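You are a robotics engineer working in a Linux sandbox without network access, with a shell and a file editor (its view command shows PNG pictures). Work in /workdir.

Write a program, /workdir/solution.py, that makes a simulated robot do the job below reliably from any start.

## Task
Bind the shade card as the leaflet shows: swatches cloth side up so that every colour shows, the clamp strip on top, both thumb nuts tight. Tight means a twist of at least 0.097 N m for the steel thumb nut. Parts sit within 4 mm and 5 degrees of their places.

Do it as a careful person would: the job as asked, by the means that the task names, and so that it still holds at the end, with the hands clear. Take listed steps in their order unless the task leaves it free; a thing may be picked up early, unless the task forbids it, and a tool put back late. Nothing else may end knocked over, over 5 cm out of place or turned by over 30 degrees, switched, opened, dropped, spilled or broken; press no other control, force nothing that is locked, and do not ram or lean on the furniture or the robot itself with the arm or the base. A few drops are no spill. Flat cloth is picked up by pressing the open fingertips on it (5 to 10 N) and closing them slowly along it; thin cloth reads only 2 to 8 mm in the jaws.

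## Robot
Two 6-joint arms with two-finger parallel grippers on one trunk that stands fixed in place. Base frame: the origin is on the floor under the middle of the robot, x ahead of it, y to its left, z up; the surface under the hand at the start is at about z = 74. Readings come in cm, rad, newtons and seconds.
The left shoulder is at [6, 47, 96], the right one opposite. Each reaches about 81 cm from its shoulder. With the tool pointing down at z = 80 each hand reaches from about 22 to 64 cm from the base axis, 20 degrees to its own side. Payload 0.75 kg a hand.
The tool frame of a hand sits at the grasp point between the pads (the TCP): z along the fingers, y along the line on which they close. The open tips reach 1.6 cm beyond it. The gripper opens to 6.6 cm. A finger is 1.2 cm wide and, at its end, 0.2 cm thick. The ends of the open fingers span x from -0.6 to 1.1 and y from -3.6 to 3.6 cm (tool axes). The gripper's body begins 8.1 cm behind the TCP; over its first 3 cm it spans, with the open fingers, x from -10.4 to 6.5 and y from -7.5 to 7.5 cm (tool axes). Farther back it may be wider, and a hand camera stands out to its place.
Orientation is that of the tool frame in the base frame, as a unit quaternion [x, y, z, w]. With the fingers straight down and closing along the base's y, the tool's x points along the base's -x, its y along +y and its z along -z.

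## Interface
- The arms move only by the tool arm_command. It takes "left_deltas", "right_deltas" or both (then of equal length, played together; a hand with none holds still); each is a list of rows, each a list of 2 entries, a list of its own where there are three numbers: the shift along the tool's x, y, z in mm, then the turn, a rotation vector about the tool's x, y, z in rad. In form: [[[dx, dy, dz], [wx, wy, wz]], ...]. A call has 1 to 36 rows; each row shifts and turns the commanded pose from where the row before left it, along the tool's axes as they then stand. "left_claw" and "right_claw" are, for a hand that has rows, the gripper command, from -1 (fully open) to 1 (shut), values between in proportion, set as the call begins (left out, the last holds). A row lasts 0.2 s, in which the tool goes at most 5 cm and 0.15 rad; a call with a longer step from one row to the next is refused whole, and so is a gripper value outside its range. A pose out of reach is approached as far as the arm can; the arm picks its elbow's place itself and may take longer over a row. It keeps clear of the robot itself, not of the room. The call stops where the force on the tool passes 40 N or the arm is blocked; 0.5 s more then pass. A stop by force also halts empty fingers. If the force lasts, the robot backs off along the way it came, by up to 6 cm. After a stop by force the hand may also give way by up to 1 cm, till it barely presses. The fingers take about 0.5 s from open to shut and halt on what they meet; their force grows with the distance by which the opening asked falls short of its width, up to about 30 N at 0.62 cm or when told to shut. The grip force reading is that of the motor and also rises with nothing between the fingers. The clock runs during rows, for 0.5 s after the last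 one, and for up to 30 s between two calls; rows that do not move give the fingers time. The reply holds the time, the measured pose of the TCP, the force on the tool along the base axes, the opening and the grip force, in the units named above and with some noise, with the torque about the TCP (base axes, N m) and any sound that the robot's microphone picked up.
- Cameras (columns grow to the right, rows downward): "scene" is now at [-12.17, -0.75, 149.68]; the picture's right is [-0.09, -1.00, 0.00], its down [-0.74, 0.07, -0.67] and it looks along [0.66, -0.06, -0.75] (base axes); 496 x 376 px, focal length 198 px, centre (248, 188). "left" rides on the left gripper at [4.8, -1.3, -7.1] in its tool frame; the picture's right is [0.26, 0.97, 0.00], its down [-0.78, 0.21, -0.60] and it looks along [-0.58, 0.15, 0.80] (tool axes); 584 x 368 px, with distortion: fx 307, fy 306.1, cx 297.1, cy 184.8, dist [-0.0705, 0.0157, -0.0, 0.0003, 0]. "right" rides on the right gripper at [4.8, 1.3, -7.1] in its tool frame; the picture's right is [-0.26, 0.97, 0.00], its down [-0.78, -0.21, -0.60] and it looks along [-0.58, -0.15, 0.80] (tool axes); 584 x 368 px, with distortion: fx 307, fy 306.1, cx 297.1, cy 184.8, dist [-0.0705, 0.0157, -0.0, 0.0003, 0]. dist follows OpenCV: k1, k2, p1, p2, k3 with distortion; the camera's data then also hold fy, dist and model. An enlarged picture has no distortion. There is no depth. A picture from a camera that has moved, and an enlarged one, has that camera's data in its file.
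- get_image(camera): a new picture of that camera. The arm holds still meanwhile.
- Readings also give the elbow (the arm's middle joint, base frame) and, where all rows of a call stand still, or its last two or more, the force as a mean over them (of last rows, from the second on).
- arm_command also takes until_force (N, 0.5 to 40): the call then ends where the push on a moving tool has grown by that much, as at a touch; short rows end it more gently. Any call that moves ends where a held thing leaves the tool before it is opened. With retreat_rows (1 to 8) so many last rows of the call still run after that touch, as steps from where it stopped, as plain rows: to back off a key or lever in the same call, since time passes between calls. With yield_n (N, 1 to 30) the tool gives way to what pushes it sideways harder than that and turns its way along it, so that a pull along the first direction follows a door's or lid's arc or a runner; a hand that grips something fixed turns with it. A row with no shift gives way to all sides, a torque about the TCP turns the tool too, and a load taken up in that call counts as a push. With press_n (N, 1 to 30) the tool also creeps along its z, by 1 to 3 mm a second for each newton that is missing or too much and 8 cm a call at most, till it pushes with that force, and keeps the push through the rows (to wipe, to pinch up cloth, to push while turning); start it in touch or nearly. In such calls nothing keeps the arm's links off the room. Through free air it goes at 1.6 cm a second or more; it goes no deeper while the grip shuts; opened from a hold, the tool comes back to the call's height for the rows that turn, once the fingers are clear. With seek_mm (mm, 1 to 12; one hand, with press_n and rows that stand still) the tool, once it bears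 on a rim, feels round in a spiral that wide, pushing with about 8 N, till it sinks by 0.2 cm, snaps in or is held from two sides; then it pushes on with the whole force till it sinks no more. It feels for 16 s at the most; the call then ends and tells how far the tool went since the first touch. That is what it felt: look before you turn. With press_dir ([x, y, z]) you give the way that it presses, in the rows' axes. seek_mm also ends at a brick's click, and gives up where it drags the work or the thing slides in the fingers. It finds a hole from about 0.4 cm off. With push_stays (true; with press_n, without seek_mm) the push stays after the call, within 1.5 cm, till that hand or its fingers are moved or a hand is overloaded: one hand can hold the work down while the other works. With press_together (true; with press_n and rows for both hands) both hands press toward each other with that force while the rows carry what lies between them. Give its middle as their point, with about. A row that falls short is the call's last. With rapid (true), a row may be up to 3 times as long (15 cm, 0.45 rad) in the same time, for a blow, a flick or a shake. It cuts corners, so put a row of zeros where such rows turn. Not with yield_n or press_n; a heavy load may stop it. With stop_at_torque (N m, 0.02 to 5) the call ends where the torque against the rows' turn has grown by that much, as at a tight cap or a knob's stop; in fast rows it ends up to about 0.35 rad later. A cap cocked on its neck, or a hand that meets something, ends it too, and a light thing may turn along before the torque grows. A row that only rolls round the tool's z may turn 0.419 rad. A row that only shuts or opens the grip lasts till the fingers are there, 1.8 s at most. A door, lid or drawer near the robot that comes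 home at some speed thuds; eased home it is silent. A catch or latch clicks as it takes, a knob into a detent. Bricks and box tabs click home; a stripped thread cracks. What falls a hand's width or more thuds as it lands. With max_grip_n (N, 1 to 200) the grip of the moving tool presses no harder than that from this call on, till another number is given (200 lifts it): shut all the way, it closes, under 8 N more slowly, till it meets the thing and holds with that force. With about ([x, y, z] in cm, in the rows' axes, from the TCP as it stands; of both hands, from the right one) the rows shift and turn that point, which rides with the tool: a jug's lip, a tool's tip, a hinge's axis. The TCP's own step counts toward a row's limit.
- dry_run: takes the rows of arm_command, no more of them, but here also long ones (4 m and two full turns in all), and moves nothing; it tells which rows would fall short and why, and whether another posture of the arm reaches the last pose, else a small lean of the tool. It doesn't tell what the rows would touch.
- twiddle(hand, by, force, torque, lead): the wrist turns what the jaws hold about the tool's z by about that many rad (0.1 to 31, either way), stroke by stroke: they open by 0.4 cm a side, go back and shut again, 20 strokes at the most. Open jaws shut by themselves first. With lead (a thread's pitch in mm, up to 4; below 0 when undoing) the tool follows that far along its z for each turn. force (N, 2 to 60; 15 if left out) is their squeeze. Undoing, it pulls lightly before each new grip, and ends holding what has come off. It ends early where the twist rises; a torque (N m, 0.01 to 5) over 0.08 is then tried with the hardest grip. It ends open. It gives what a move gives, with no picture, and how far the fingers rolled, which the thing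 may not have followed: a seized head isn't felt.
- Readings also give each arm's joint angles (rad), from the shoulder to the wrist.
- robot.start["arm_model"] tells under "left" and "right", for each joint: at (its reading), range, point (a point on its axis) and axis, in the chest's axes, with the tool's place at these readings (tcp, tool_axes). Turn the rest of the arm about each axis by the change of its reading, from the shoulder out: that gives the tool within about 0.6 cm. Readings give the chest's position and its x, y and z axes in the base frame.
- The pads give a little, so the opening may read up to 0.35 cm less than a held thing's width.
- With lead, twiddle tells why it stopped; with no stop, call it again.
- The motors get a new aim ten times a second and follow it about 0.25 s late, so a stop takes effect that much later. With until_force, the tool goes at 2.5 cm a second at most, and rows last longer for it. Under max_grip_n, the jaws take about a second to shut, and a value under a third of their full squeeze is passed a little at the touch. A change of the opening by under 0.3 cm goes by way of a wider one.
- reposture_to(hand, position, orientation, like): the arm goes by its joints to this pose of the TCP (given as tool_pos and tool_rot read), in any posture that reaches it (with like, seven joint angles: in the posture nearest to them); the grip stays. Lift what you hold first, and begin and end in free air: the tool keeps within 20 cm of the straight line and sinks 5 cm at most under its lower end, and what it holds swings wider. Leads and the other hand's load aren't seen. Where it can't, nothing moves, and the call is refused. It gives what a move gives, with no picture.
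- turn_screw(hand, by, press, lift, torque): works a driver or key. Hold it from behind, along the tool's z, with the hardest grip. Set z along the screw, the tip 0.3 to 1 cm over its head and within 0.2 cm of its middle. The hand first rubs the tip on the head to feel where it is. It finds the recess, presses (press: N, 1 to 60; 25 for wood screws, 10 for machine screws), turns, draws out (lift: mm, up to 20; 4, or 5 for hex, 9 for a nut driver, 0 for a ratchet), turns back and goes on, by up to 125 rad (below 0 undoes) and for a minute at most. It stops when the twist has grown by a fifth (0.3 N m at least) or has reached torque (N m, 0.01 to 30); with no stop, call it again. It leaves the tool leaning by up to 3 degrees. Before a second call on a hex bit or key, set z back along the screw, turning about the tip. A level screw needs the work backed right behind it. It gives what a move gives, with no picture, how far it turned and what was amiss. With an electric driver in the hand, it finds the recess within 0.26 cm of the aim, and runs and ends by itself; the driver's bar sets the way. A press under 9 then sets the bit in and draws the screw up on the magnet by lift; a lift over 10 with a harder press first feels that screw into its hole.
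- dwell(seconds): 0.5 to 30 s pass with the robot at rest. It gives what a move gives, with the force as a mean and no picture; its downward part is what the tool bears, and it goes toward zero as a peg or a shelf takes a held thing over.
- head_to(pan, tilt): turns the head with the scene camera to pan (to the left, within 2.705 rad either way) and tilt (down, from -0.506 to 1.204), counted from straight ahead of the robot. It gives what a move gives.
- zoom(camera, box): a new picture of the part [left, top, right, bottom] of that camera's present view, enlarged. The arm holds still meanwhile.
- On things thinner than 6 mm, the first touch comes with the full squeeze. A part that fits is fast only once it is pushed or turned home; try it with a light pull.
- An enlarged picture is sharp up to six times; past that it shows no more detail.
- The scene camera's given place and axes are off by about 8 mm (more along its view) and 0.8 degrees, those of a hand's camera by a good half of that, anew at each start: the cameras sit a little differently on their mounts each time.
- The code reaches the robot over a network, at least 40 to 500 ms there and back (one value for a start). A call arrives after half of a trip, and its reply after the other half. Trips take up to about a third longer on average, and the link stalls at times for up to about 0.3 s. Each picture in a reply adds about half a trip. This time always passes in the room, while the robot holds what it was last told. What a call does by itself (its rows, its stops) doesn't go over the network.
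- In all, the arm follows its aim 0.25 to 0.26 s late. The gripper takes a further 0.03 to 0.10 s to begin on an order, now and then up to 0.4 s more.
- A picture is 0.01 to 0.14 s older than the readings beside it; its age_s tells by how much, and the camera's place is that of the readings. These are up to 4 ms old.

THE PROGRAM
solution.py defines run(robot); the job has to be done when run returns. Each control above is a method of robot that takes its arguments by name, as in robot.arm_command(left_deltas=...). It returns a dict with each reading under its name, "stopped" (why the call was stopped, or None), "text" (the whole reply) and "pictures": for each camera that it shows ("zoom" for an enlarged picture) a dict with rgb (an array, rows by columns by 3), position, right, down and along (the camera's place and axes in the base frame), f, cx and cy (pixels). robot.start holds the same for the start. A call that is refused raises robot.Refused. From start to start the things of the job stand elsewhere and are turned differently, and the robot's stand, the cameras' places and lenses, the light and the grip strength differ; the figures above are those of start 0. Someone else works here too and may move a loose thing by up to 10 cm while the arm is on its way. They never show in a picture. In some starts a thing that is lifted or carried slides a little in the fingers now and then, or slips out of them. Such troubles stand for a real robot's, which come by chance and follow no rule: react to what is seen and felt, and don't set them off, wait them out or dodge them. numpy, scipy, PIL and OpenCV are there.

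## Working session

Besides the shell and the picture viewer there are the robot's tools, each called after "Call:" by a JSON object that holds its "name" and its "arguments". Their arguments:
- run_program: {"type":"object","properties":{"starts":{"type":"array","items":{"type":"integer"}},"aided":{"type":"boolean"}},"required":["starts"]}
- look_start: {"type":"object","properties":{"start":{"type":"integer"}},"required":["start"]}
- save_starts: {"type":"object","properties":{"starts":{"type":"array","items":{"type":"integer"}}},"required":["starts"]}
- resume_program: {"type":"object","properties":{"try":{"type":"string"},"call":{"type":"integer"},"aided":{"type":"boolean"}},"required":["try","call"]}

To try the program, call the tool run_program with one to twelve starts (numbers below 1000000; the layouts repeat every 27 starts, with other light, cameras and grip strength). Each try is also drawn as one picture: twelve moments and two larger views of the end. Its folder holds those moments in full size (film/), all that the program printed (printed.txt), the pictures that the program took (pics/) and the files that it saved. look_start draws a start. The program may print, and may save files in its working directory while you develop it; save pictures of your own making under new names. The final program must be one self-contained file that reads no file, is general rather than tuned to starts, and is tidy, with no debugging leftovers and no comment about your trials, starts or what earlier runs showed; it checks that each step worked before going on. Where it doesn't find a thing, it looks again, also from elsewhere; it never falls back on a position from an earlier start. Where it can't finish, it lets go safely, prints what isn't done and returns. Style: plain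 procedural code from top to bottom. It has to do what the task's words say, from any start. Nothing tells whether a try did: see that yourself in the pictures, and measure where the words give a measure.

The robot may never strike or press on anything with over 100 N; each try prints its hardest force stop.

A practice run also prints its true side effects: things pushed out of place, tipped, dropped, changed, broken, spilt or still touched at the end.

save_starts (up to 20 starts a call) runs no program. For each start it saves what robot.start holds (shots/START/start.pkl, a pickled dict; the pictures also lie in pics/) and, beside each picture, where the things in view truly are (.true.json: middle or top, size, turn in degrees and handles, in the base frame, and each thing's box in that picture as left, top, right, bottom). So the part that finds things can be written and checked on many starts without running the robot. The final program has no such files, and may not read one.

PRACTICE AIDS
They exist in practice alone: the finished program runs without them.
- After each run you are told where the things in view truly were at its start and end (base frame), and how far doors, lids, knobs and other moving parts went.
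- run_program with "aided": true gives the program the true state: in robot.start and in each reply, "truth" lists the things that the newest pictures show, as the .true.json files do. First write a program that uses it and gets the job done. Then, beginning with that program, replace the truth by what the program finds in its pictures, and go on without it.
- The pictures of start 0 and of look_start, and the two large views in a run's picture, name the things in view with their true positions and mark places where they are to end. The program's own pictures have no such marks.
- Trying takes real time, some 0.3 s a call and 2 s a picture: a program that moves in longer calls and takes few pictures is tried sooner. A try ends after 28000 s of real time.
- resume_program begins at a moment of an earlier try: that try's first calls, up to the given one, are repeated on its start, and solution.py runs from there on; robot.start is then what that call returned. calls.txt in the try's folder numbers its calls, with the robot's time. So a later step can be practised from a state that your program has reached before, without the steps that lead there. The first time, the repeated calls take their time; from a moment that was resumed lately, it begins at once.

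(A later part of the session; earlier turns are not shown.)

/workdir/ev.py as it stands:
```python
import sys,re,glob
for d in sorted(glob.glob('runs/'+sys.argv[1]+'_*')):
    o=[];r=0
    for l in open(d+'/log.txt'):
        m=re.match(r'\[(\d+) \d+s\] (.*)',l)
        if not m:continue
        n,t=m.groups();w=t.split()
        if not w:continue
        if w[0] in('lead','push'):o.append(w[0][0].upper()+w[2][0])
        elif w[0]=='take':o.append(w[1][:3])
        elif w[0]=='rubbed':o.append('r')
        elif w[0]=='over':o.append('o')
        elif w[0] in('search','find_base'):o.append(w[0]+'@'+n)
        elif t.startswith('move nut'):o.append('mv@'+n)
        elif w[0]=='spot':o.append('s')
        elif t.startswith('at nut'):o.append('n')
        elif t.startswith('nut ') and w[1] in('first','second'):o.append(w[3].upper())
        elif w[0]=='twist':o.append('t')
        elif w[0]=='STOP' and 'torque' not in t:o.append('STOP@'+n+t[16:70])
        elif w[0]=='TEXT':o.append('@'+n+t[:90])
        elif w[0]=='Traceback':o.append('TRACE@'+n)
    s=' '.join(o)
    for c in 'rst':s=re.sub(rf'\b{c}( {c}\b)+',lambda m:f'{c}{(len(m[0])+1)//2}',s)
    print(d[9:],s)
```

```bash
cd /workdir; cat src/p1_base.py src/p2_arm.py
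```

```text
"""Bind a shade card: five swatches, the clamp strip and two thumb nuts go onto the posts of the base.

Lengths are in cm and angles in rad. A pose is a 4 x 4 matrix in the robot's base frame.
The frame of a card or of the base lies on its top face, midway between its two holes or posts,
with x toward the head end and z up. The frame of a nut lies in its middle, with z along its bore.
"""
import cv2
import numpy as np
from scipy.spatial.transform import Rotation

inv = np.linalg.inv
norm = np.linalg.norm
DEG = np.pi / 180

# ---------------------------------------------------------------- the parts

ORDER = ("blue", "red", "green", "yellow", "grey", "strip")
NUTS = ("first nut", "second nut")
POSTS = (1, -1)  # the side of the base's y on which each nut's post stands
LENGTH = {"blue": 19.0, "red": 16.2, "green": 13.4, "yellow": 10.6, "grey": 7.8, "strip": 2.8, "base": 22.6}
THICK = {"blue": 0.3, "red": 0.3, "green": 0.3, "yellow": 0.3, "grey": 0.3, "strip": 0.5, "base": 1.2}
CARD_HALF, CARD_HEAD = 2.9, 1.4
BASE_HALF, BASE_HEAD = 4.5, 2.8
BASE_TAIL = BASE_HEAD - LENGTH["base"]
HOLE_Y = 2.0
POST_HEIGHT, SHANK, POST_R, CHAMFER = 3.1, 1.9, 0.25, 0.115
NUT_R, NUT_FACE, NUT_BORE, NUT_HEIGHT = 0.75, 0.757, 0.28, 1.4
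TWIST = 0.17  # N m, as read at the wrist; tight is 0.097, and the rest allows for the joint's friction and for noise
TABLE_Z = 74.0
BOARD_Z = TABLE_Z + 1.2
REST_Z, REST_BOX = BOARD_Z + 1.2, (-0.6, 0.6, -2.1, 2.1)
BOARD_BOX = (-16.0, 16.0, -44.0, 44.0)
PEGS = ((-5, -36, 1.4), (-11, -36, 1.4))  # the tops of the board's two pegs, in its frame
ROOM = (18, 90, -60, 60)  # the part of the table that is looked over
CLUTTER_Z = TABLE_Z + 8  # the height allowed for things that do not belong to the job

# Hues as (log red/green, log blue/green) in a white-balanced picture: middle and spread.
HUE = {"blue": ((-0.13, 0.30), (0.13, 0.17)), "red": ((0.70, 0.08), (0.28, 0.15)),
       "green": ((-0.22, -0.42), (0.12, 0.15)), "yellow": ((0.20, -0.92), (0.15, 0.33)),
       "grey": ((-0.02, 0.02), (0.08, 0.09)), "strip": ((0.41, -0.43), (0.16, 0.21)),
       "base": ((0.02, 0.01), (0.10, 0.11)), "board": ((-0.27, -0.19), (0.14, 0.10)),
       "mat": ((-0.28, 0.29), (0.14, 0.13)), "wood": ((0.25, -0.38), (0.15, 0.22)),
       "steel": ((0.0, 0.0), (0.13, 0.12))}

# ---------------------------------------------------------------- the robot

HANDS = ("left", "right")
SIDE = {"left": -1, "right": 1}
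UPPER_ARM, FOREARM, HAND = np.array([5.955, 0, 30.0]), 30.0, 19.97
JOINT_LOW = np.array([-3.0, -1.75, 0.40, -2.2, 0.22, -3.02])
JOINT_HIGH = np.array([3.0, 1.20, 3.0, 2.2, 2.15, 3.02])
OPEN = 6.6
TIP = 1.6
NUT_OPENING = 2.7
STROKE = 2.85  # the wrist rolls this far to either side of its middle
NUT_IN_HAND = np.array([[1, 0, 0, 0.3], [0, -1, 0, 0], [0, 0, -1, TIP - 0.4], [0, 0, 0, 1]])  # amid the pads
PLATFORM_X, PLATFORM_Z = 16.4, 84.0
LEAN = 28 * DEG  # with the tool leaning this far, the hand camera looks nearly straight down

S = {}  # all that is known in this run: readings, calibration, where the things are


def give_up(reason):
    raise RuntimeError(reason)


# ---------------------------------------------------------------- geometry

def rot_z(a):
    c, s = np.cos(a), np.sin(a)
    return np.array([[c, -s, 0], [s, c, 0], [0, 0, 1.0]])


def rot_y(a):
    c, s = np.cos(a), np.sin(a)
    return np.array([[c, 0, s], [0, 1.0, 0], [-s, 0, c]])


def pose(rotation, position):
    T = np.eye(4)
    T[:3, :3], T[:3, 3] = rotation, position
    return T


def shift(x=0.0, y=0.0, z=0.0):
    return pose(np.eye(3), (x, y, z))


def level(x, y, z, heading):
    return pose(rot_z(heading), (x, y, z))


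def heading_of(T):
    return np.arctan2(T[1, 0], T[0, 0])


def tilt_of(T):
    return np.arccos(np.clip(T[2, 2], -1, 1))


def wrap(angle):
    return (angle + np.pi) % (2 * np.pi) - np.pi


def from_vector(v):
    """Pose from a shift and a rotation vector."""
    return pose(cv2.Rodrigues(np.array(v[3:], float))[0], v[:3])


def to_vector(T):
    return np.concatenate([T[:3, 3], Rotation.from_matrix(T[:3, :3]).as_rotvec()])


def apply(T, points):
    return np.asarray(points, float) @ T[:3, :3].T + T[:3, 3]


def between(A, B, part):
    return A @ from_vector(to_vector(inv(A) @ B) * part)


def leaning(lean):
    """Tool pose at the origin: fingers down and leaning toward +x, closing along y, camera on the +x side."""
    return pose(rot_y(np.pi - lean) @ rot_z(np.pi), (0, 0, 0))


def box_of(name):
    """Outline of a card or of the base in its own frame: x from, x to, y from, y to."""
    half, head = (BASE_HALF, BASE_HEAD) if name == "base" else (CARD_HALF, CARD_HEAD)
    return head - LENGTH[name], head, -half, half


def corners(box, z=0.0):
    x0, x1, y0, y1 = box
    return np.array([(x0, y0, z), (x1, y0, z), (x1, y1, z), (x0, y1, z)])


def square(half):
    return -half, half, -half, half


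def grown(box, by):
    return box[0] - by, box[1] + by, box[2] - by, box[3] + by


def inside(T, box, points):
    """Which points lie over a box that is given in the frame T."""
    x, y, _ = np.moveaxis(apply(inv(T), points), -1, 0)
    return (x > box[0]) & (x < box[1]) & (y > box[2]) & (y < box[3])


def middle_of(name, T):
    return apply(T, corners(box_of(name))).mean(0)


def post_top(base, side):
    return base @ shift(0, side * HOLE_Y, POST_HEIGHT)


def stack_height():
    return sum(THICK[name] for name in S["stack"])


def nut_seat(base, side):
    return base @ shift(0, side * HOLE_Y, stack_height() + NUT_HEIGHT / 2 + 0.1)
# ---------------------------------------------------------------- arm model

def forward(hand, q):
    s = SIDE[hand]
    R = rot_z(s * q[0]) @ rot_y(q[1])
    p = S["shoulder"][hand] + R @ UPPER_ARM
    R = R @ rot_y(q[2])
    p = p + R[:, 2] * FOREARM
    R = R @ rot_z(s * q[3]) @ rot_y(q[4]) @ rot_z(s * q[5])
    return pose(R, p + R[:, 2] * HAND)


def inverse(hand, T):
    """Joint angles, elbow up; a pose out of reach gives a stretched elbow."""
    s = SIDE[hand]
    wrist = T[:3, 3] - HAND * T[:3, 2] - S["shoulder"][hand]
    upper, kink = norm(UPPER_ARM), np.arctan2(UPPER_ARM[0], UPPER_ARM[2])
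    bearing = np.arctan2(wrist[1], wrist[0])
    bend = np.arccos(np.clip((wrist @ wrist - upper ** 2 - FOREARM ** 2) / (2 * upper * FOREARM), -1, 1))
    pitch = (np.arctan2(norm(wrist[:2]), wrist[2])
             - np.arctan2(FOREARM * np.sin(bend), upper + FOREARM * np.cos(bend)))
    M = (rot_z(bearing) @ rot_y(pitch + bend)).T @ T[:3, :3]
    return np.array([s * bearing, pitch - kink, bend + kink, s * np.arctan2(M[1, 2], M[0, 2]),
                     np.arccos(np.clip(M[2, 2], -1, 1)), s * np.arctan2(M[2, 1], -M[2, 0])])


def motor_angles(hand, T):
    """What the motors read when the tool truly is at T."""
    return wrap(inverse(hand, T) - S["error"][hand][:6])


def true_pose(hand, q):
    return forward(hand, q + S["error"][hand][:6])


def joint_room(hand, path):
    """For each pose of a path, how near a joint has come to its limit so far; below zero is out of reach."""
    q = np.array([motor_angles(hand, T) for T in path])
    room = np.minimum(q - JOINT_LOW, JOINT_HIGH - q).min(1)
    room[1:][abs(np.diff(q, axis=0)).max(1) > 2] = -1
    return np.minimum.accumulate(room)


def read_angles(hand):
    reading = S["reading"]
    rotation = Rotation.from_quat(reading[hand + "_tool_rot"]).as_matrix()
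    return inverse(hand, pose(rotation, reading[hand + "_tool_pos"]))


def tool(hand):
    return true_pose(hand, read_angles(hand))


def opening(hand):
    return S["reading"][hand + "_grip_width"]


def lead(q, way):
    """How far a command has to lead the joints against their sag and, going that way, their friction."""
    elbow, pitch = 30.6 * np.sin(q[1] + 0.196), q[1] + q[2]
    s, c = np.sin(pitch), np.cos(pitch)
    sag = np.array([0, -0.57 * elbow - 14.4 * s,
                    -6.6 * s - 3.75 * (s * np.cos(q[4]) + c * np.cos(q[3]) * np.sin(q[4])),
                    8.0 * s * np.sin(q[3]) * np.sin(q[4]),
                    -4.1 * (c * np.sin(q[4]) + s * np.cos(q[3]) * np.cos(q[4])), 0])
    friction = np.array([2.4, 6.8 + 0.51 * abs(sag[1]), 6.4, 2.4, 3.6, 2.5])
    return (sag + way * friction) / 1000


# ---------------------------------------------------------------- moving

def call(control, **arguments):
    reply = getattr(S["robot"], control)(**arguments)
    if "time" in reply:
        S["reading"] = reply
    return reply


def send(hand, commands, width=None, **options):
    """Play commanded tool poses, one a row. Returns why the arm stopped, or None."""
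    rows, last = [], S["command"][hand]
    for T in commands:
        step = to_vector(inv(last) @ T)
        count = int(max(norm(step[:3]) / 4.9, norm(step[3:]) / (0.149 if norm(step[:5]) > 1e-9 else 0.41))) + 1
        rows += [between(last, T, (i + 1) / count) for i in range(count)]
        last = T
    if width is not None:
        options[hand + "_claw"] = float(np.clip(1 - 2 * width / OPEN, -1, 1))
    for first in range(0, len(rows), 36):
        deltas = []
        for T in rows[first:first + 36]:
            step = to_vector(inv(S["command"][hand]) @ T)
            deltas.append([(10 * step[:3]).round(7).tolist(), step[3:].round(8).tolist()])
            S["command"][hand] = T
        reply = call("arm_command", **{hand + "_deltas": deltas}, **options)
        reached = forward(hand, read_angles(hand))
        lag = to_vector(inv(reached) @ S["command"][hand])
        if reply["stopped"] or "out of reach" in reply["text"] or norm(lag[:3]) > 5 or norm(lag[3:]) > 0.15:
            S["command"][hand] = reached
            S["adrift"].add(hand)
            return reply["stopped"] or "the tool fell short"
    return None


def follow(hand, path, rest=2, **options):
    """Take the tool through true poses, leading each joint by its sag and friction."""
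    commands, last, way = [], read_angles(hand), np.zeros(6)
    for T in path:
        q = motor_angles(hand, T)
        moving = abs(q - last) > (0.0007, 0.001, 0.0012, 0.002, 0.002, 0.003)
        way, last = np.where(moving, np.sign(q - last), way), np.where(moving, q, last)
        commands.append(forward(hand, q + lead(q, way) + S["trim"][hand]))
    commands += commands[-1:] * rest + [forward(hand, q + lead(q, 0) + S["trim"][hand])]
    return send(hand, commands, **options)


def straight(A, B, step):
    v = to_vector(inv(A) @ B)
    count = int(max(norm(v[:3]) / step, norm(v[3:]) / min(0.12, 0.1 * step))) + 1
    return [between(A, B, (i + 1) / count) for i in range(count)]


def glide(hand, *poses, step=1.5, **options):
    """Go in straight lines through the poses, by at most step cm a row."""
    path = [tool(hand)]
    for T in poses:
        path += straight(path[-1], T, step)
    return follow(hand, path[1:], **options)


def settle(hand, T, within=0.08, tries=4):
    """Bring the tool to T in free air, learning how much the commands are off."""
    for _ in range(tries):
        if norm((tool(hand)[:3, 3] - T[:3, 3]) * (1, 1, 0.5)) < within or glide(hand, T, step=0.8):
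            return
        S["trim"][hand] += 0.3 * np.clip(motor_angles(hand, T) - read_angles(hand), -0.01, 0.01)


def grip(hand, width, force=200):
    """Set the fingers' opening; 0 shuts them with the given force. Returns the opening that they reach."""
    send(hand, [S["command"][hand]] * (5 if width == 0 else 3), width=width, max_grip_n=force)
    return opening(hand)


def reposture(hand, T):
    """Go to T by the joints, after which the commanded pose is known exactly."""
    q = motor_angles(hand, T).clip(JOINT_LOW, JOINT_HIGH)
    command = forward(hand, q)
    try:
        call("reposture_to", hand=hand, position=command[:3, 3].tolist(),
             orientation=Rotation.from_matrix(command[:3, :3]).as_quat().tolist(), like=np.insert(q, 2, 0).tolist())
        S["adrift"].discard(hand)
    except S["robot"].Refused:
        command = forward(hand, read_angles(hand))
        S["adrift"].add(hand)
    S["command"][hand], S["trim"][hand] = command, np.zeros(6)


def parked(hand):
    """A pose beside the work, out of the scene camera's way."""
    return level(30, -42 * SIDE[hand], TABLE_Z + 21, -SIDE[hand] * 20 * DEG) @ leaning(0)


def backed_off(T, distance):
    """The tool pose T, drawn back along the hand camera's line of sight."""
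    return T @ shift(0.47 * distance, 0, -0.88 * distance)


# ---------------------------------------------------------------- keeping clear

def ground(points):
    return np.where(inside(S["things"]["board"], BOARD_BOX, points), BOARD_Z, TABLE_Z)


def obstacles(ignore=()):
    """What stands on the table, as frames with a box whose top lies at the frame's origin."""
    boxes = [(shift(z=PLATFORM_Z), (-50, PLATFORM_X + 1, -70, 70))]
    for name, T in S["things"].items():
        if name == "board":
            boxes += [(T, BOARD_BOX)] + [(T @ shift(*peg), square(POST_R)) for peg in PEGS]
        elif name == "base":
            tops = np.cumsum([0] + [THICK[card] for card in S["stack"]])
            boxes += [(T @ shift(z=top), box_of(part)) for part, top in zip([name] + S["stack"], tops)]
            boxes += [(post_top(T, side), square(NUT_R)) for side in (-1, 1) if name not in ignore]
        elif name in NUTS and name not in ignore:
            boxes.append((shift(*T[:2, 3], T[2, 3] + NUT_R), square(NUT_R)))
        elif name not in ignore:
            boxes.append((T, box_of(name)))
    return boxes + S["rests"]


def skyline(points, margin, ignore=()):
    """The height of the highest thing within margin of each point."""
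    cell = np.clip(points[..., :2] - ROOM[::2], 0, np.subtract(S["clutter"].shape[::-1], 1)).round().astype(int)
    height = np.where(S["clutter"][cell[..., 1], cell[..., 0]], CLUTTER_Z, TABLE_Z)
    for T, box in obstacles(ignore):
        under = points * (1, 1, 0) + (0, 0, T[2, 3])
        height = np.maximum(height, T[2, 3] * inside(T, grown(box, margin), under))
    return height


def hand_points(width):
    """Points on the fingers, at that opening, and points on the gripper's body, in the tool's frame."""
    fingers = [(x, side * (width / 2 + out), TIP - up) for up in (0, 0.5, 1, 1.6, 2.4, 3.5, 5, 7)
               for x in (-0.2 - 0.36 * up, 0.3, 0.82 + 0.2 * up) for out in (0, 0.2 + 0.45 * up) for side in (-1, 1)]
    body = [(x, y, -8.1) for x in (-10.4, -6, -2, 2, 6.5) for y in (-7.5, -3.7, 0, 3.7, 7.5)]
    body += [(x, side * y, z) for x, y, z in ((-11, 3, -12), (-2, 10, -13), (2, 10, -13)) for side in (-1, 1)]
    return np.array(fingers), np.array(body)


def tightness(T, width, ignore):
    """0 where the hand has plenty of room at T, up to 1 where it barely fits, and far more the deeper it strikes."""
    fingers, body = (apply(T, points) for points in hand_points(width))
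    if (body[:, 2] - skyline(body, 1.5)).min() < 0.8:
        return 100
    depths = np.array([skyline(fingers, margin, ignore) - fingers[:, 2] for margin in (0.9, 0.6, 0.3, 0.05)])
    return (depths.max(1) / 0.2).clip(0, 1) @ (0.15, 0.25, 0.6, 4) + 0.4 * (depths[-1] > 0.2).sum()


def choose(options, width, ignore, extra=lambda T: 0):
    """The best of some options (cost, hand, tool pose, ...) that the arm can reach and that has room, or None.

    A pose costs more for each time that the hand has missed its hold there. The option comes with its whole cost.
    """
    best = None
    for cost, hand, T, *rest in sorted(options, key=lambda option: option[0]):
        limit = best[0] if best else 20
        if cost >= limit:
            break
        room = joint_room(hand, [shift(z=5) @ T, T @ shift(z=-3.5), T])[-1]
        if room > 0:
            cost += sum(norm(to_vector(inv(T) @ missed) * (1, 1, 1, 4, 4, 4)) < 1.5 for missed in S["missed"]) * 0.7
            cost += max(0.12 - room, 0) + extra(T)
            cost += cost < limit and tightness(T, width, ignore)
            best = (cost, hand, T, *rest) if cost < limit else best
    return best


def overhead(poses, points):
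    """The poses raised to one height, which leaves 3 cm under some points of the tool's frame all the way."""
    placed = np.array([apply(T, points) for T in poses])
    height = (skyline(placed, 2) - placed[..., 2] + np.array(poses)[:, 2, 3:]).max() + 3
    return [shift(z=max(height - T[2, 3], 0)) @ T for T in poses]


def long_way_round(hand, A, B, way):
    """Poses from A to B with one more turn about the vertical, made where the arm can lean the tool to all sides."""
    poses = []
    for part in np.linspace(0, 1, 54):
        T = between(A, B, part)
        out = (T[:3, 3] - S["shoulder"][hand]) * (1, 1, 0)
        nearer = out * (46 / norm(out) - 1) * np.sin(np.pi * part) ** 0.9
        poses.append(pose(rot_z(way * 2 * np.pi * part) @ T[:3, :3], T[:3, 3] + nearer))
    return poses


def travel(hand, T, load=(), **options):
    """Go to T over all that stands between. A load, given by points in the tool's frame, is carried level."""
    points = np.vstack([*hand_points(OPEN), np.reshape(load, (-1, 3))])
    if hand in S["adrift"]:  # after a stop: lift clear, if need be away from the robot, and take up a known posture
        for ahead in (0, 4, 9):
            if not glide(hand, shift(ahead, 0, 2) @ overhead([tool(hand)], points)[0], rest=0):
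                break
        reposture(hand, tool(hand))
    first, last = read_angles(hand), motor_angles(hand, T)
    count = int((abs(last - first) / (0.05, 0.05, 0.07, 0.11, 0.11, 0.12)).max()) + 2
    ways = [[tool(hand)] + straight(tool(hand), T, 2.2)] + [long_way_round(hand, tool(hand), T, way) for way in (-1, 1)]
    for poses in ways * bool(len(load)) + [[true_pose(hand, q) for q in np.linspace(first, last, count)]]:
        across = overhead(poses, points)
        if joint_room(hand, across)[-1] > 0:
            break
    return follow(hand, straight(tool(hand), across[0], 1.5) + across + straight(across[-1], T, 1.5), **options)


def park(hand):
    if norm(tool(hand)[:3, 3] - parked(hand)[:3, 3]) > 6:
        travel(hand, parked(hand), rest=0)


def use(hand):
    """Make way for one hand by parking the other."""
    park("left" if hand == "right" else "right")


def outward(hand, point):
    return np.arctan2(*(point[:2] - S["shoulder"][hand][:2])[::-1])


def nearest_hand(point):
    return min(HANDS, key=lambda hand: norm(point[:2] - S["shoulder"][hand][:2]))


def hover(hand, point, distance):
    """Bring the hand camera over a point, or as near to that as the arm reaches."""
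    use(hand)
    spin = level(0, 0, 0, -SIDE[hand] * np.sign(read_angles(hand)[5]) * 30 * DEG)
    for back in range(0, 30, 2):
        for lean in (28, 36, 20, 10, 0):
            T = level(*point, outward(hand, point)) @ shift(-back) @ leaning(lean * DEG) @ spin @ shift(z=-TIP)
            if joint_room(hand, [backed_off(T, distance)])[0] > 0.08:
                return travel(hand, backed_off(T, distance), width=OPEN)
    return "out of reach"
```

```bash
cd /workdir; python ev.py 031 | grep -E "137|205"; cat src/p7_cards.py
```

```text
start137 find_base@33 Ll Ll Ll blu o red o r gre o r yel o r2 gre o r3 o r3 o r3 o r3 o r3 gre gre o r str o mv@352 n STOP@360 stopped in row 10 (right hand): the held thing left t mv@366 n mv@381 n n o r2 n o SPINNING mv@491 n mv@507 n n o SEATED SEATED t2 mv@627 n n o SEATED t3 SEATED t2
start205 find_base@33 Ll Ll Ll blu o red STOP@99 stopped in row 14 (left hand): the held thing left th search@106 red o r gre o r yel o gre o r str o r n o SEATED STOP@303 stopped in row 4 (right hand): the held thing left th SEATED t2 mv@326 n n o SEATED t9 SEATED t2
# ---------------------------------------------------------------- laying the cards on

def tip_depth():
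    """How far the fingertips may reach below the next card, if they are to take it down past the threads."""
    return min(0.5, SHANK - 0.5 - stack_height())


def choose_card_grasp(name, card):
    """The option (cost, hand, tool pose, grasp) with which a card can be both taken and laid on, or None."""
    deep, options = tip_depth(), []
    for lean in np.array([28, 22, 15, 8, 0, 36, -10]) * DEG:
        for depth, turn in ((deep, 0), (0, 0), (deep, np.pi), (0, np.pi)):
            grasp = level(0, 0, 0, turn) @ card_grasp(name, lean, depth)
            for hand in HANDS:
                room = laying_room(hand, S["things"]["base"], grasp)
                cost = abs(lean - LEAN) + (depth == 0) * (1 + 2 * abs(lean)) + 0.1 * turn + max(0.12 - room, 0)
                if room > 0:
                    options.append((cost + 0.3 * (hand != nearest_hand(card[:3, 3])), hand, card @ grasp, grasp))
    return choose(options, OPEN, [name])


def choose_makeshift_grasp(name, card):
    """An option that takes a card anywhere along its edges, only to put it down in a better place; or None."""
    options = []
    for along in np.arange(0, LENGTH[name] - 2, 2):
        for lean in np.array([0, 12, -12, 24, -24, 34, -34, -44]) * DEG:
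            for depth, turn in ((0.4, 0), (0, 0), (0.4, np.pi), (0, np.pi)):
                grasp = level(-along, 0, 0, turn) @ card_grasp(name, lean, depth)
                options += [(3 + abs(lean - 0.2) - depth + 0.05 * along, hand, card @ grasp, grasp) for hand in HANDS]
    return choose(options, OPEN, [name])


def card_points(name, T):
    return apply(T, np.vstack([corners(box_of(name)), corners(box_of(name), -THICK[name])]))


def search_card(name):
    """Find a card that is not where it was."""
    others = [other for key, other in S["things"].items() if key in ORDER]
    for pictures in looks():
        score, T = find_roughly(pictures, name)
        log("search", name, score, T)  #D
        if score > 0.4 and all(norm((T - other)[:2, 3]) > 1 for other in others):
            ray = middle_of(name, T) - pictures[0]["pose"][:3, 3]
            floor = np.percentile(skyline(apply(T, edges_of(name)[:, :3] * 0.8), 0.7).clip(max=REST_Z), 88)
            S["things"][name] = shift(*ray * (floor + THICK[name] - T[2, 3]) / ray[2]) @ T
            return
    give_up(f"the {name} card is not in sight")


def see_card(hand, name, radius):
    """Bring a card's pose up to date from the hand camera. Returns how far off it was; far, if it does not show."""
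    near, picture, fits = S["things"].pop(name), photo(hand), []
    for height in (0, -1.2, 1.2, -2.4):
        T, agreement, _ = locate(picture, name, shift(z=height) @ near, radius, 5 * radius * DEG,
                                 [1, 1, 0.5, 0.05, 0.05, 0.2])
        for _ in range(3 * (agreement < 0.9)):
            T, agreement, _ = refine(picture, edges_of(name), T, [1, 1, 1, 0.2, 0.2, 0.2], 0.7)
        fits.append((agreement, T))
        if agreement > 0.85:
            break
    agreement, T = max(fits, key=lambda fit: fit[0])
    log("see_card", name, agreement, len(fits), to_vector(inv(near) @ T))  #D
    if agreement < 0.6 or match_near(picture, name, T, 0.5, 0)[0] < 0.25:
        return np.inf
    S["things"][name] = T
    return norm(apply(T, corners(square(3))) - apply(near, corners(square(3))), axis=1).max()


def take_card(name):
    """Take a card by its edges. Returns the hand, the card's pose in it and whether it can be laid on so; or None."""
    if name not in S["things"]:
        search_card(name)
    options = [chooser(name, S["things"][name]) for chooser in (choose_card_grasp, choose_makeshift_grasp)]
    option = min(filter(None, options), key=lambda option: option[0], default=None)
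    if option is None:
        del S["things"][name]
        return None
    _, hand, T, grasp = option
    log("take", name, *option[:3])  #D
    use(hand)
    if travel(hand, backed_off(T, 7), width=OPEN) or see_card(hand, name, 3) > 2:
        return None
    glide(hand, backed_off(S["things"][name] @ grasp, 2))
    if see_card(hand, name, 1) > 1:
        return None
    T = S["things"][name] @ grasp
    settle(hand, backed_off(T, 1.5), within=0.15, tries=2)
    settle(hand, T, within=0.12, tries=3)
    log("at grasp", to_vector(inv(T) @ tool(hand)))  #D
    held = inv(tool(hand)) @ S["things"][name]
    if norm((tool(hand) - T)[:3, 3]) < 0.7 and holds_card(grip(hand, 0, 22)):
        del S["things"][name]
        return hand, shift(y=-held[1, 3]) @ held, option is options[0]
    S["missed"].append(T)
    let_go(hand)
    return None


def holds_card(width):
    return abs(width - 2 * CARD_HALF + 0.1) < 0.35


def let_go(hand, width=OPEN):
    grip(hand, width)
    glide(hand, shift(z=4) @ tool(hand))


def sight_posts(hand, name, held):
    """The pose of a card in the hand and that of the base; None for what does not show."""
    base = S["things"]["base"]
    wide, close = photo(hand), photo(hand, apply(base, corners((-4.5, 1.8, -3.3, 3.3), POST_HEIGHT)))
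    card, agreement, _ = locate(wide, name, wide["tool"] @ held, 1.5, 0, [0.5, 0.1, 0.3, 0.03, 0.1, 0.02])
    card = refine(close, edges_of(name), card, [0.2, 0.1, 0.1, 0.003, 0.003, 0.01], 0.12)[0]
    log("in hand", agreement, to_vector(inv(wide["tool"] @ held) @ card))  #D
    return inv(wide["tool"]) @ card if agreement > 0.5 else None, locate_posts(close, base, 1.3)


def rub(hand, T):
    """Rub the tool to and fro across T, each time another way, so that what it presses on a rim slides into place."""
    path = []
    for phase in np.linspace(0, 8 * np.pi, 33)[1:]:
        aside = 0.3 * np.sin(phase) * rot_z(phase / 8)[0]
        path.append(pose(rot_z(DEG * np.sin(0.625 * phase)) @ T[:3, :3], T[:3, 3] + aside))
    follow(hand, path)


def work_down(hand, T, slack, tries):
    """Lower the tool lightly to within slack of T. Where it sticks, it is rubbed, then lifted and aimed afresh."""
    aim = np.zeros(3)
    for _ in range(tries):
        glide(hand, shift(*aim) @ T, step=0.15)
        log("down", _, to_vector(inv(S["things"]["base"]) @ tool(hand) @ inv(T) @ S["things"]["base"]), slack)  #D
        miss = (tool(hand) - T)[:3, 3]
        aim = (0.7 * aim - 0.6 * miss * (1, 1, 0)).clip(-0.3, 0.3)
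        if miss[2] > slack:
            rub(hand, shift(*aim) @ T)
            log("rubbed", _, to_vector(inv(S["things"]["base"]) @ tool(hand) @ inv(T) @ S["things"]["base"]), slack)  #D
            miss = (tool(hand) - T)[:3, 3]
        if miss[2] <= slack:
            return True
        aim -= 0.4 * miss * (1, 1, 0)
        settle(hand, shift(*aim / 2) @ shift(z=miss[2] + 0.2) @ T, within=0.06, tries=2)
    return False


def thread_card(hand, name, held):
    """Take the held card down the posts. Returns whether it got there, and its pose in the hand."""
    def holding_at(x, z):
        return S["things"]["base"] @ shift(x, 0, z + THICK[name]) @ inv(held)

    viewpoint = -2.6, POST_HEIGHT + 0.8  # from here the posts show beyond the card's head
    travel(hand, holding_at(*viewpoint), load=card_points(name, held))
    for _ in range(5):
        if not holds_card(opening(hand)):
            break
        seen, base = sight_posts(hand, name, held)
        if seen is None or base is None:
            S["base seen by"] = None
            break
        held, S["things"]["base"], S["base seen by"] = seen, base, hand
        if joint_room(hand, [holding_at(0, z) for z in (POST_HEIGHT + 1, 1)])[-1] < 0:
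            break
        if norm(to_vector(inv(tool(hand)) @ holding_at(*viewpoint)) * (1, 1, 1, 10, 10, 10)) < 1.2:
            glide(hand, holding_at(0, POST_HEIGHT + 0.8), holding_at(0, POST_HEIGHT + 0.3), step=0.6)
            settle(hand, holding_at(0, POST_HEIGHT + 0.25), within=0.06)
            log("over", to_vector(inv(base) @ tool(hand) @ held))  #D
            if work_down(hand, holding_at(0, POST_HEIGHT - 0.7), 0.35, 2):
                if work_down(hand, holding_at(0, SHANK - 0.8), 0.58, 3):
                    glide(hand, holding_at(0, stack_height() + tip_depth()), step=0.2)
                    return True, held
            glide(hand, holding_at(0, POST_HEIGHT + 0.8), step=0.4)
        glide(hand, holding_at(*viewpoint), step=0.6)
    return False, held


def card_places(name):
    """Poses in which a card can be put down: on its rest, or on a bare level place."""
    places = [landmark(name)] if name in S["landmarks"] else []
    for x, y, heading in np.mgrid[28:53:4, -32:33:4, 0:360:30].reshape(3, -1).T:
        height = ground(np.array([x, y, 0])) + THICK[name]
        T = level(x, y, height, heading * DEG) @ shift(LENGTH[name] / 2 - CARD_HEAD)
        outline = apply(T, edges_of(name)[::2, :3])
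        bare = all(abs(skyline(outline, margin) + THICK[name] - height).max() < 0.1 for margin in (2, -1))
        places += [T] * bool(bare and outline[:, 0].min() > PLATFORM_X + 6)
    return places


def put_card_down(hand, name, held):
    """Put the held card down where it can be taken well."""
    def onward(T):
        option = choose_card_grasp(name, T @ held)
        return max(option[0] - 1.7, 0) if option else 5

    option = choose([(0.02 * norm((T - tool(hand))[:3, 3]) + (T[2, 3] < REST_Z), hand, shift(z=0.3) @ T @ inv(held), T)
                     for T in card_places(name)], OPEN, [name], onward)
    if option is None:
        give_up(f"there is no place to put the {name} card down")
    log("put down", name, *option)  #D
    travel(hand, option[2], load=card_points(name, held))
    S["things"][name] = option[3]


def lies_on_stack(hand, name):
    """Whether the card that was just let go shows right down on the stack, with the posts in its holes."""
    base, on_top = S["things"]["base"], shift(z=stack_height() + THICK[name])
    posts = locate_posts(photo(hand, apply(base, corners((-2, 2, -3.5, 3.5), POST_HEIGHT))), base, 1)
    S["things"][name] = base @ on_top
    if see_card(hand, name, 1) == np.inf:
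        return False
    if posts is not None:
        base = S["things"]["base"] = shift(z=base[2, 3] - posts[2, 3]) @ posts
    miss = to_vector(inv(base @ on_top) @ S["things"][name])
    log("laid", miss)  #D
    caught = SHANK - stack_height()  # this much too high lies a card that is caught where the threads end
    return norm(miss[:2]) < 0.4 and -0.5 < miss[2] < min(0.5, caught - 0.05) and norm(miss[3:]) < 4 * DEG


def bind_card(name):
    for _ in range(14):
        bring_base_near()
        hand, held, ready = take_card(name) or (None, None, False)
        if hand:
            threaded, held = thread_card(hand, name, held) if ready else (False, held)
            if not threaded and holds_card(opening(hand)):
                put_card_down(hand, name, held)
            let_go(hand)
            if threaded and lies_on_stack(hand, name):
                S["stack"].append(name)
                del S["things"][name]
                return
    give_up(f"the {name} card does not go onto the posts")
```

```bash
cd /workdir; grep -n "" runs/031_start137/log.txt | cut -c1-170 | sed -n 1,400p | grep -n -i -E "grey|gre " | head -20; wc -l runs/031_start137/log.txt
```

```text
4:4:[18 43s] cal left grey 1.00 [ 0.96 -0.85  0.67 -3.02 -2.33  0.53]
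7:7:[18 43s] cal left grey 1.00 [-0.03  0.17 -0.   -1.95 -0.44 -0.1 ]
9:9:[18 43s] cal left grey 1.00 [-0.01  0.1   0.27  0.49  0.4   0.2 ]
11:11:[18 43s] cal left grey 0.99 [-0.42  0.16  0.18 -0.36 -0.69 -0.  ]
13:13:[18 43s] cal left grey 0.99 [ 0.05 -0.09  0.03  0.74  0.47  0.39]
40:40:[30 78s] grey [52.71 27.36 76.7 ] h0.0 t0.0 err [-0.79 -0.14  0.    0.    0.    0.01]
119:119:[167 434s] take grey 0.01 left [51.7  27.36 77.71] h0.0 t152.0
120:120:[171 450s] see_card grey 1.00 1 [-0.01 -0.02  0.02 -0.16 -0.19  0.01]
121:121:[173 453s] see_card grey 1.00 1 [ 0.01 -0.   -0.07 -0.3   0.58 -0.05]
173:173:[282 741s] put down grey 0.68 left [51.77 27.42 77.77] h0.6 t149.4 [52.71 27.36 76.7 ] h0.0 t0.0
174:174:[285 752s] take grey 0.01 left [51.7  27.36 77.71] h0.0 t152.0
175:175:[287 754s] see_card grey 1.00 1 [ 0.51  0.75 -0.04 -0.28  0.18 -0.13]
176:176:[289 756s] see_card grey 1.00 1 [-0.01  0.01  0.03 -0.24  0.26 -0.03]
178:178:[297 771s] take grey 0.85 left [52.92 28.13 77.8 ] h-0.2 t179.3
179:179:[299 775s] see_card grey 0.90 1 [ 0.09 -0.18  0.02  1.    0.38  0.13]
180:180:[301 778s] see_card grey 0.96 1 [-0.02 -0.   -0.   -0.05 -0.32  0.05]
190:190:[324 824s] see_card grey 1.00 1 [ 0.03 -0.05  0.17 -0.3  -0.    0.09]
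317 runs/031_start137/log.txt
```

```bash
cd /workdir; sed -n '100,192p' runs/031_start137/log.txt | cut -c1-150
```

```text
[134 350s] down 0 [-0.14  0.01  0.71 -0.26  0.49  0.01] 0.58
[135 358s] rubbed 0 [-0.02  0.05  0.08 -0.29  0.14  0.01] 0.58
[139 363s] tips [0.79 0.63] [ 0.05 -0.02 -0.05  0.    0.    0.03]
[140 363s] see_card green 1.00 1 [ 0.03 -0.1  -0.   -0.66  0.11  0.22]
[140 363s] laid [-0.02 -0.08 -0.   -0.66  0.11  0.19]
[140 363s] take yellow 0.00 right [ 54.17 -11.84  77.41] h0.0 t152.0
[143 376s] see_card yellow 1.00 1 [ 0.1  -0.02  0.24  0.04 -0.63  0.22]
[145 378s] see_card yellow 1.00 1 [-0.03  0.02 -0.15  0.46  0.9   0.07]
[148 383s] at grasp [-0.02 -0.02  0.01 -0.05  0.01  0.03]
[153 399s] in hand 1.00 [-0.04 -0.02 -0.07  0.64 -0.21  0.11]
[153 399s] tips [0.91 0.66] [-0.36 -0.08  0.13  0.    0.    0.16]
[158 408s] over [-0.03 -0.06  3.67 -0.02 -0.15 -0.01]
[159 411s] down 0 [ 0.16 -0.08  0.64 -0.39 -0.39 -0.22] 0.35
[160 418s] rubbed 0 [ 0.05  0.05  0.04 -0.1   0.11  0.18] 0.35
[161 421s] down 0 [ 0.12 -0.06  0.78 -0.28 -0.35  0.05] 0.58
[162 429s] rubbed 0 [ 0.13 -0.02  0.23 -0.16 -0.11  0.01] 0.58
[166 434s] tips [0.75 0.69] [0.09 0.02 0.   0.   0.   0.  ]
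[167 434s] see_card yellow 1.00 1 [ 0.04 -0.01  0.26  0.72 -1.21 -0.08]
[167 434s] laid [-0.04 -0.04  0.26  0.72 -1.21 -0.08]
[167 434s] take grey 0.01 left [51.7  27.36 77.71] h0.0 t152.0
[171 450s] see_card grey 1.00 1 [-0.01 -0.02  0.02 -0.16 -0.19  0.01]
[173 453s] see_card grey 1.00 1 [ 0.01 -0.   -0.07 -0.3   0.58 -0.05]
[176 458s] at grasp [-0.1  -0.04  0.1   0.09  0.09 -0.17]
[180 466s] in hand 0.85 [-0.15 -0.01  0.05  2.03  2.11  1.33]
[180 466s] tips [0.95 0.94] [ 0.35  0.11 -0.18  0.    0.   -0.13]
[183 472s] over [-0.03  0.02  3.65  0.17  0.2   0.03]
[184 474s] down 0 [-0.05  0.13  0.26 -0.09  0.27  0.03] 0.35
[185 478s] down 0 [-0.08  0.12  0.68  0.17  0.11 -0.33] 0.58
[186 485s] rubbed 0 [-0.07  0.01  0.73 -0.08  0.7  -0.18] 0.58
[189 491s] down 1 [-0.05  0.01  0.65  0.03  0.28 -0.38] 0.58
[190 499s] rubbed 1 [-0.04  0.01  0.67  0.03  0.1  -0.45] 0.58
[193 504s] down 2 [ 0.01 -0.01  0.79  0.22  0.11 -0.48] 0.58
[194 512s] rubbed 2 [-0.07  0.02  0.71 -0.23  0.4  -0.37] 0.58
[200 520s] in hand 0.99 [-0.01  0.01  0.01 -1.1  -2.01 -0.24]
[200 520s] tips [0.74 0.94] [ 0.13  0.   -0.04  0.    0.    0.03]
[205 529s] over [ 0.11  0.07  3.61  0.03 -0.2  -0.17]
[206 531s] down 0 [-0.17  0.01  0.29  0.1   0.37  0.07] 0.35
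[207 535s] down 0 [-0.17 -0.01  0.8  -0.23  0.32  0.31] 0.58
[208 543s] rubbed 0 [-0.17 -0.01  0.81 -0.26  0.73  0.2 ] 0.58
[211 548s] down 1 [-0.08  0.01  0.71 -0.05  0.54  0.01] 0.58
[212 556s] rubbed 1 [-0.08 -0.    0.67  0.06  0.12 -0.2 ] 0.58
[215 562s] down 2 [ 0.03  0.11  0.64  0.26  0.28 -0.25] 0.58
[216 569s] rubbed 2 [-0.09 -0.01  0.67  0.18  0.36 -0.26] 0.58
[222 577s] in hand 1.00 [-0.01  0.    0.01 -0.13 -0.12 -0.12]
[222 577s] tips [0.77 0.92] [ 0.13  0.   -0.    0.    0.   -0.24]
[227 586s] over [-0.05  0.01  3.64 -0.    0.09  0.04]
[228 589s] down 0 [-0.07 -0.    0.19 -0.11  0.25 -0.17] 0.35
[229 592s] down 0 [-0.14 -0.    0.65  0.25  0.15 -0.59] 0.58
[230 600s] rubbed 0 [-0.16 -0.01  0.67  0.1   0.58 -0.23] 0.58
[233 605s] down 1 [-0.1   0.01  0.66 -0.07  0.43 -0.27] 0.58
[234 613s] rubbed 1 [-0.1   0.01  0.72 -0.34  0.86 -0.11] 0.58
[237 619s] down 2 [-0.07 -0.06  0.81 -0.34  0.43  0.08] 0.58
[238 626s] rubbed 2 [-0.04 -0.    0.67 -0.11  0.25 -0.19] 0.58
[244 634s] in hand 1.00 [ 0.    0.   -0.   -0.09  0.07 -0.08]
[244 634s] tips [0.79 0.92] [ 0.27 -0.01  0.    0.    0.    0.  ]
[247 640s] over [ 0.03 -0.03  3.63  0.13  0.05  0.09]
[248 642s] down 0 [-0.07  0.04  0.17 -0.08  0.07  0.19] 0.35
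[249 646s] down 0 [-0.13  0.02  0.71 -0.27  0.24  0.29] 0.58
[250 654s] rubbed 0 [-0.09  0.02  0.66 -0.06  0.48 -0.09] 0.58
[253 659s] down 1 [-0.01  0.    0.79 -0.44  0.09  0.25] 0.58
[254 667s] rubbed 1 [-0.01  0.03  0.69 -0.07  0.32 -0.09] 0.58
[257 672s] down 2 [ 0.01  0.04  0.66  0.07 -0.18 -0.12] 0.58
[258 680s] rubbed 2 [-0.02  0.03  0.67 -0.04  0.16 -0.24] 0.58
[264 687s] in hand 0.82 [ 0.02 -0.01 -0.01  1.82  2.31  0.18]
[264 687s] tips [0.76 0.93] [ 0.19  0.03  0.04  0.    0.   -0.03]
[269 696s] over [ 0.   -0.03  3.79 -0.11  0.07 -0.04]
[270 700s] down 0 [-0.05 -0.02  0.01  0.05  0.06 -0.02] 0.35
[271 702s] down 0 [-0.15 -0.01  0.86 -0.19  0.24  0.24] 0.58
[272 710s] rubbed 0 [-0.19 -0.03  0.82 -0.07  0.58 -0.09] 0.58
[275 716s] down 1 [-0.01  0.03  0.81 -0.03  0.23 -0.31] 0.58
[276 724s] rubbed 1 [-0.12 -0.02  0.74 -0.02  0.39 -0.31] 0.58
[278 728s] down 2 [ 0.    0.02  0.73  0.12 -0.11 -0.33] 0.58
[279 735s] rubbed 2 [-0.04 -0.02  0.75  0.01  0.23 -0.46] 0.58
[282 741s] put down grey 0.68 left [51.77 27.42 77.77] h0.6 t149.4 [52.71 27.36 76.7 ] h0.0 t0.0
[285 752s] take grey 0.01 left [51.7  27.36 77.71] h0.0 t152.0
[287 754s] see_card grey 1.00 1 [ 0.51  0.75 -0.04 -0.28  0.18 -0.13]
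[289 756s] see_card grey 1.00 1 [-0.01  0.01  0.03 -0.24  0.26 -0.03]
[294 765s] at grasp [ 0.43 -0.14 -0.22  0.29  0.9   0.72]
[297 771s] take grey 0.85 left [52.92 28.13 77.8 ] h-0.2 t179.3
[299 775s] see_card grey 0.90 1 [ 0.09 -0.18  0.02  1.    0.38  0.13]
[301 778s] see_card grey 0.96 1 [-0.02 -0.   -0.   -0.05 -0.32  0.05]
[304 782s] at grasp [-0.05 -0.04 -0.08 -0.29 -0.17  1.25]
[308 790s] in hand 0.79 [-0.2  -0.02  0.05  0.09  0.32  0.37]
[308 790s] tips [0.56 0.66] [ 0.07 -0.01  0.    0.    0.    0.  ]
[313 799s] over [-0.16 -0.02  3.61  0.03  0.02 -0.26]
[314 802s] down 0 [-0.28 -0.07  0.7  -0.11  0.36 -0.11] 0.35
[315 810s] rubbed 0 [-0.38 -0.16  0.65 -0.56  0.88 -0.19] 0.35
[318 815s] down 1 [ 0.05  0.11  0.23 -0.02  0.27 -0.28] 0.35
[319 819s] down 0 [-0.12 -0.01  0.53 -0.1   0.2  -0.13] 0.58
[323 824s] tips [0.75 0.81] [ 0.02 -0.02  0.04  0.    0.   -0.03]
[324 824s] see_card grey 1.00 1 [ 0.03 -0.05  0.17 -0.3  -0.    0.09]
[324 824s] laid [ 0.02 -0.03  0.17 -0.3  -0.    0.12]
[324 824s] take strip 0.01 right [ 57.35 -33.34  78.01] h0.2 t152.0
```

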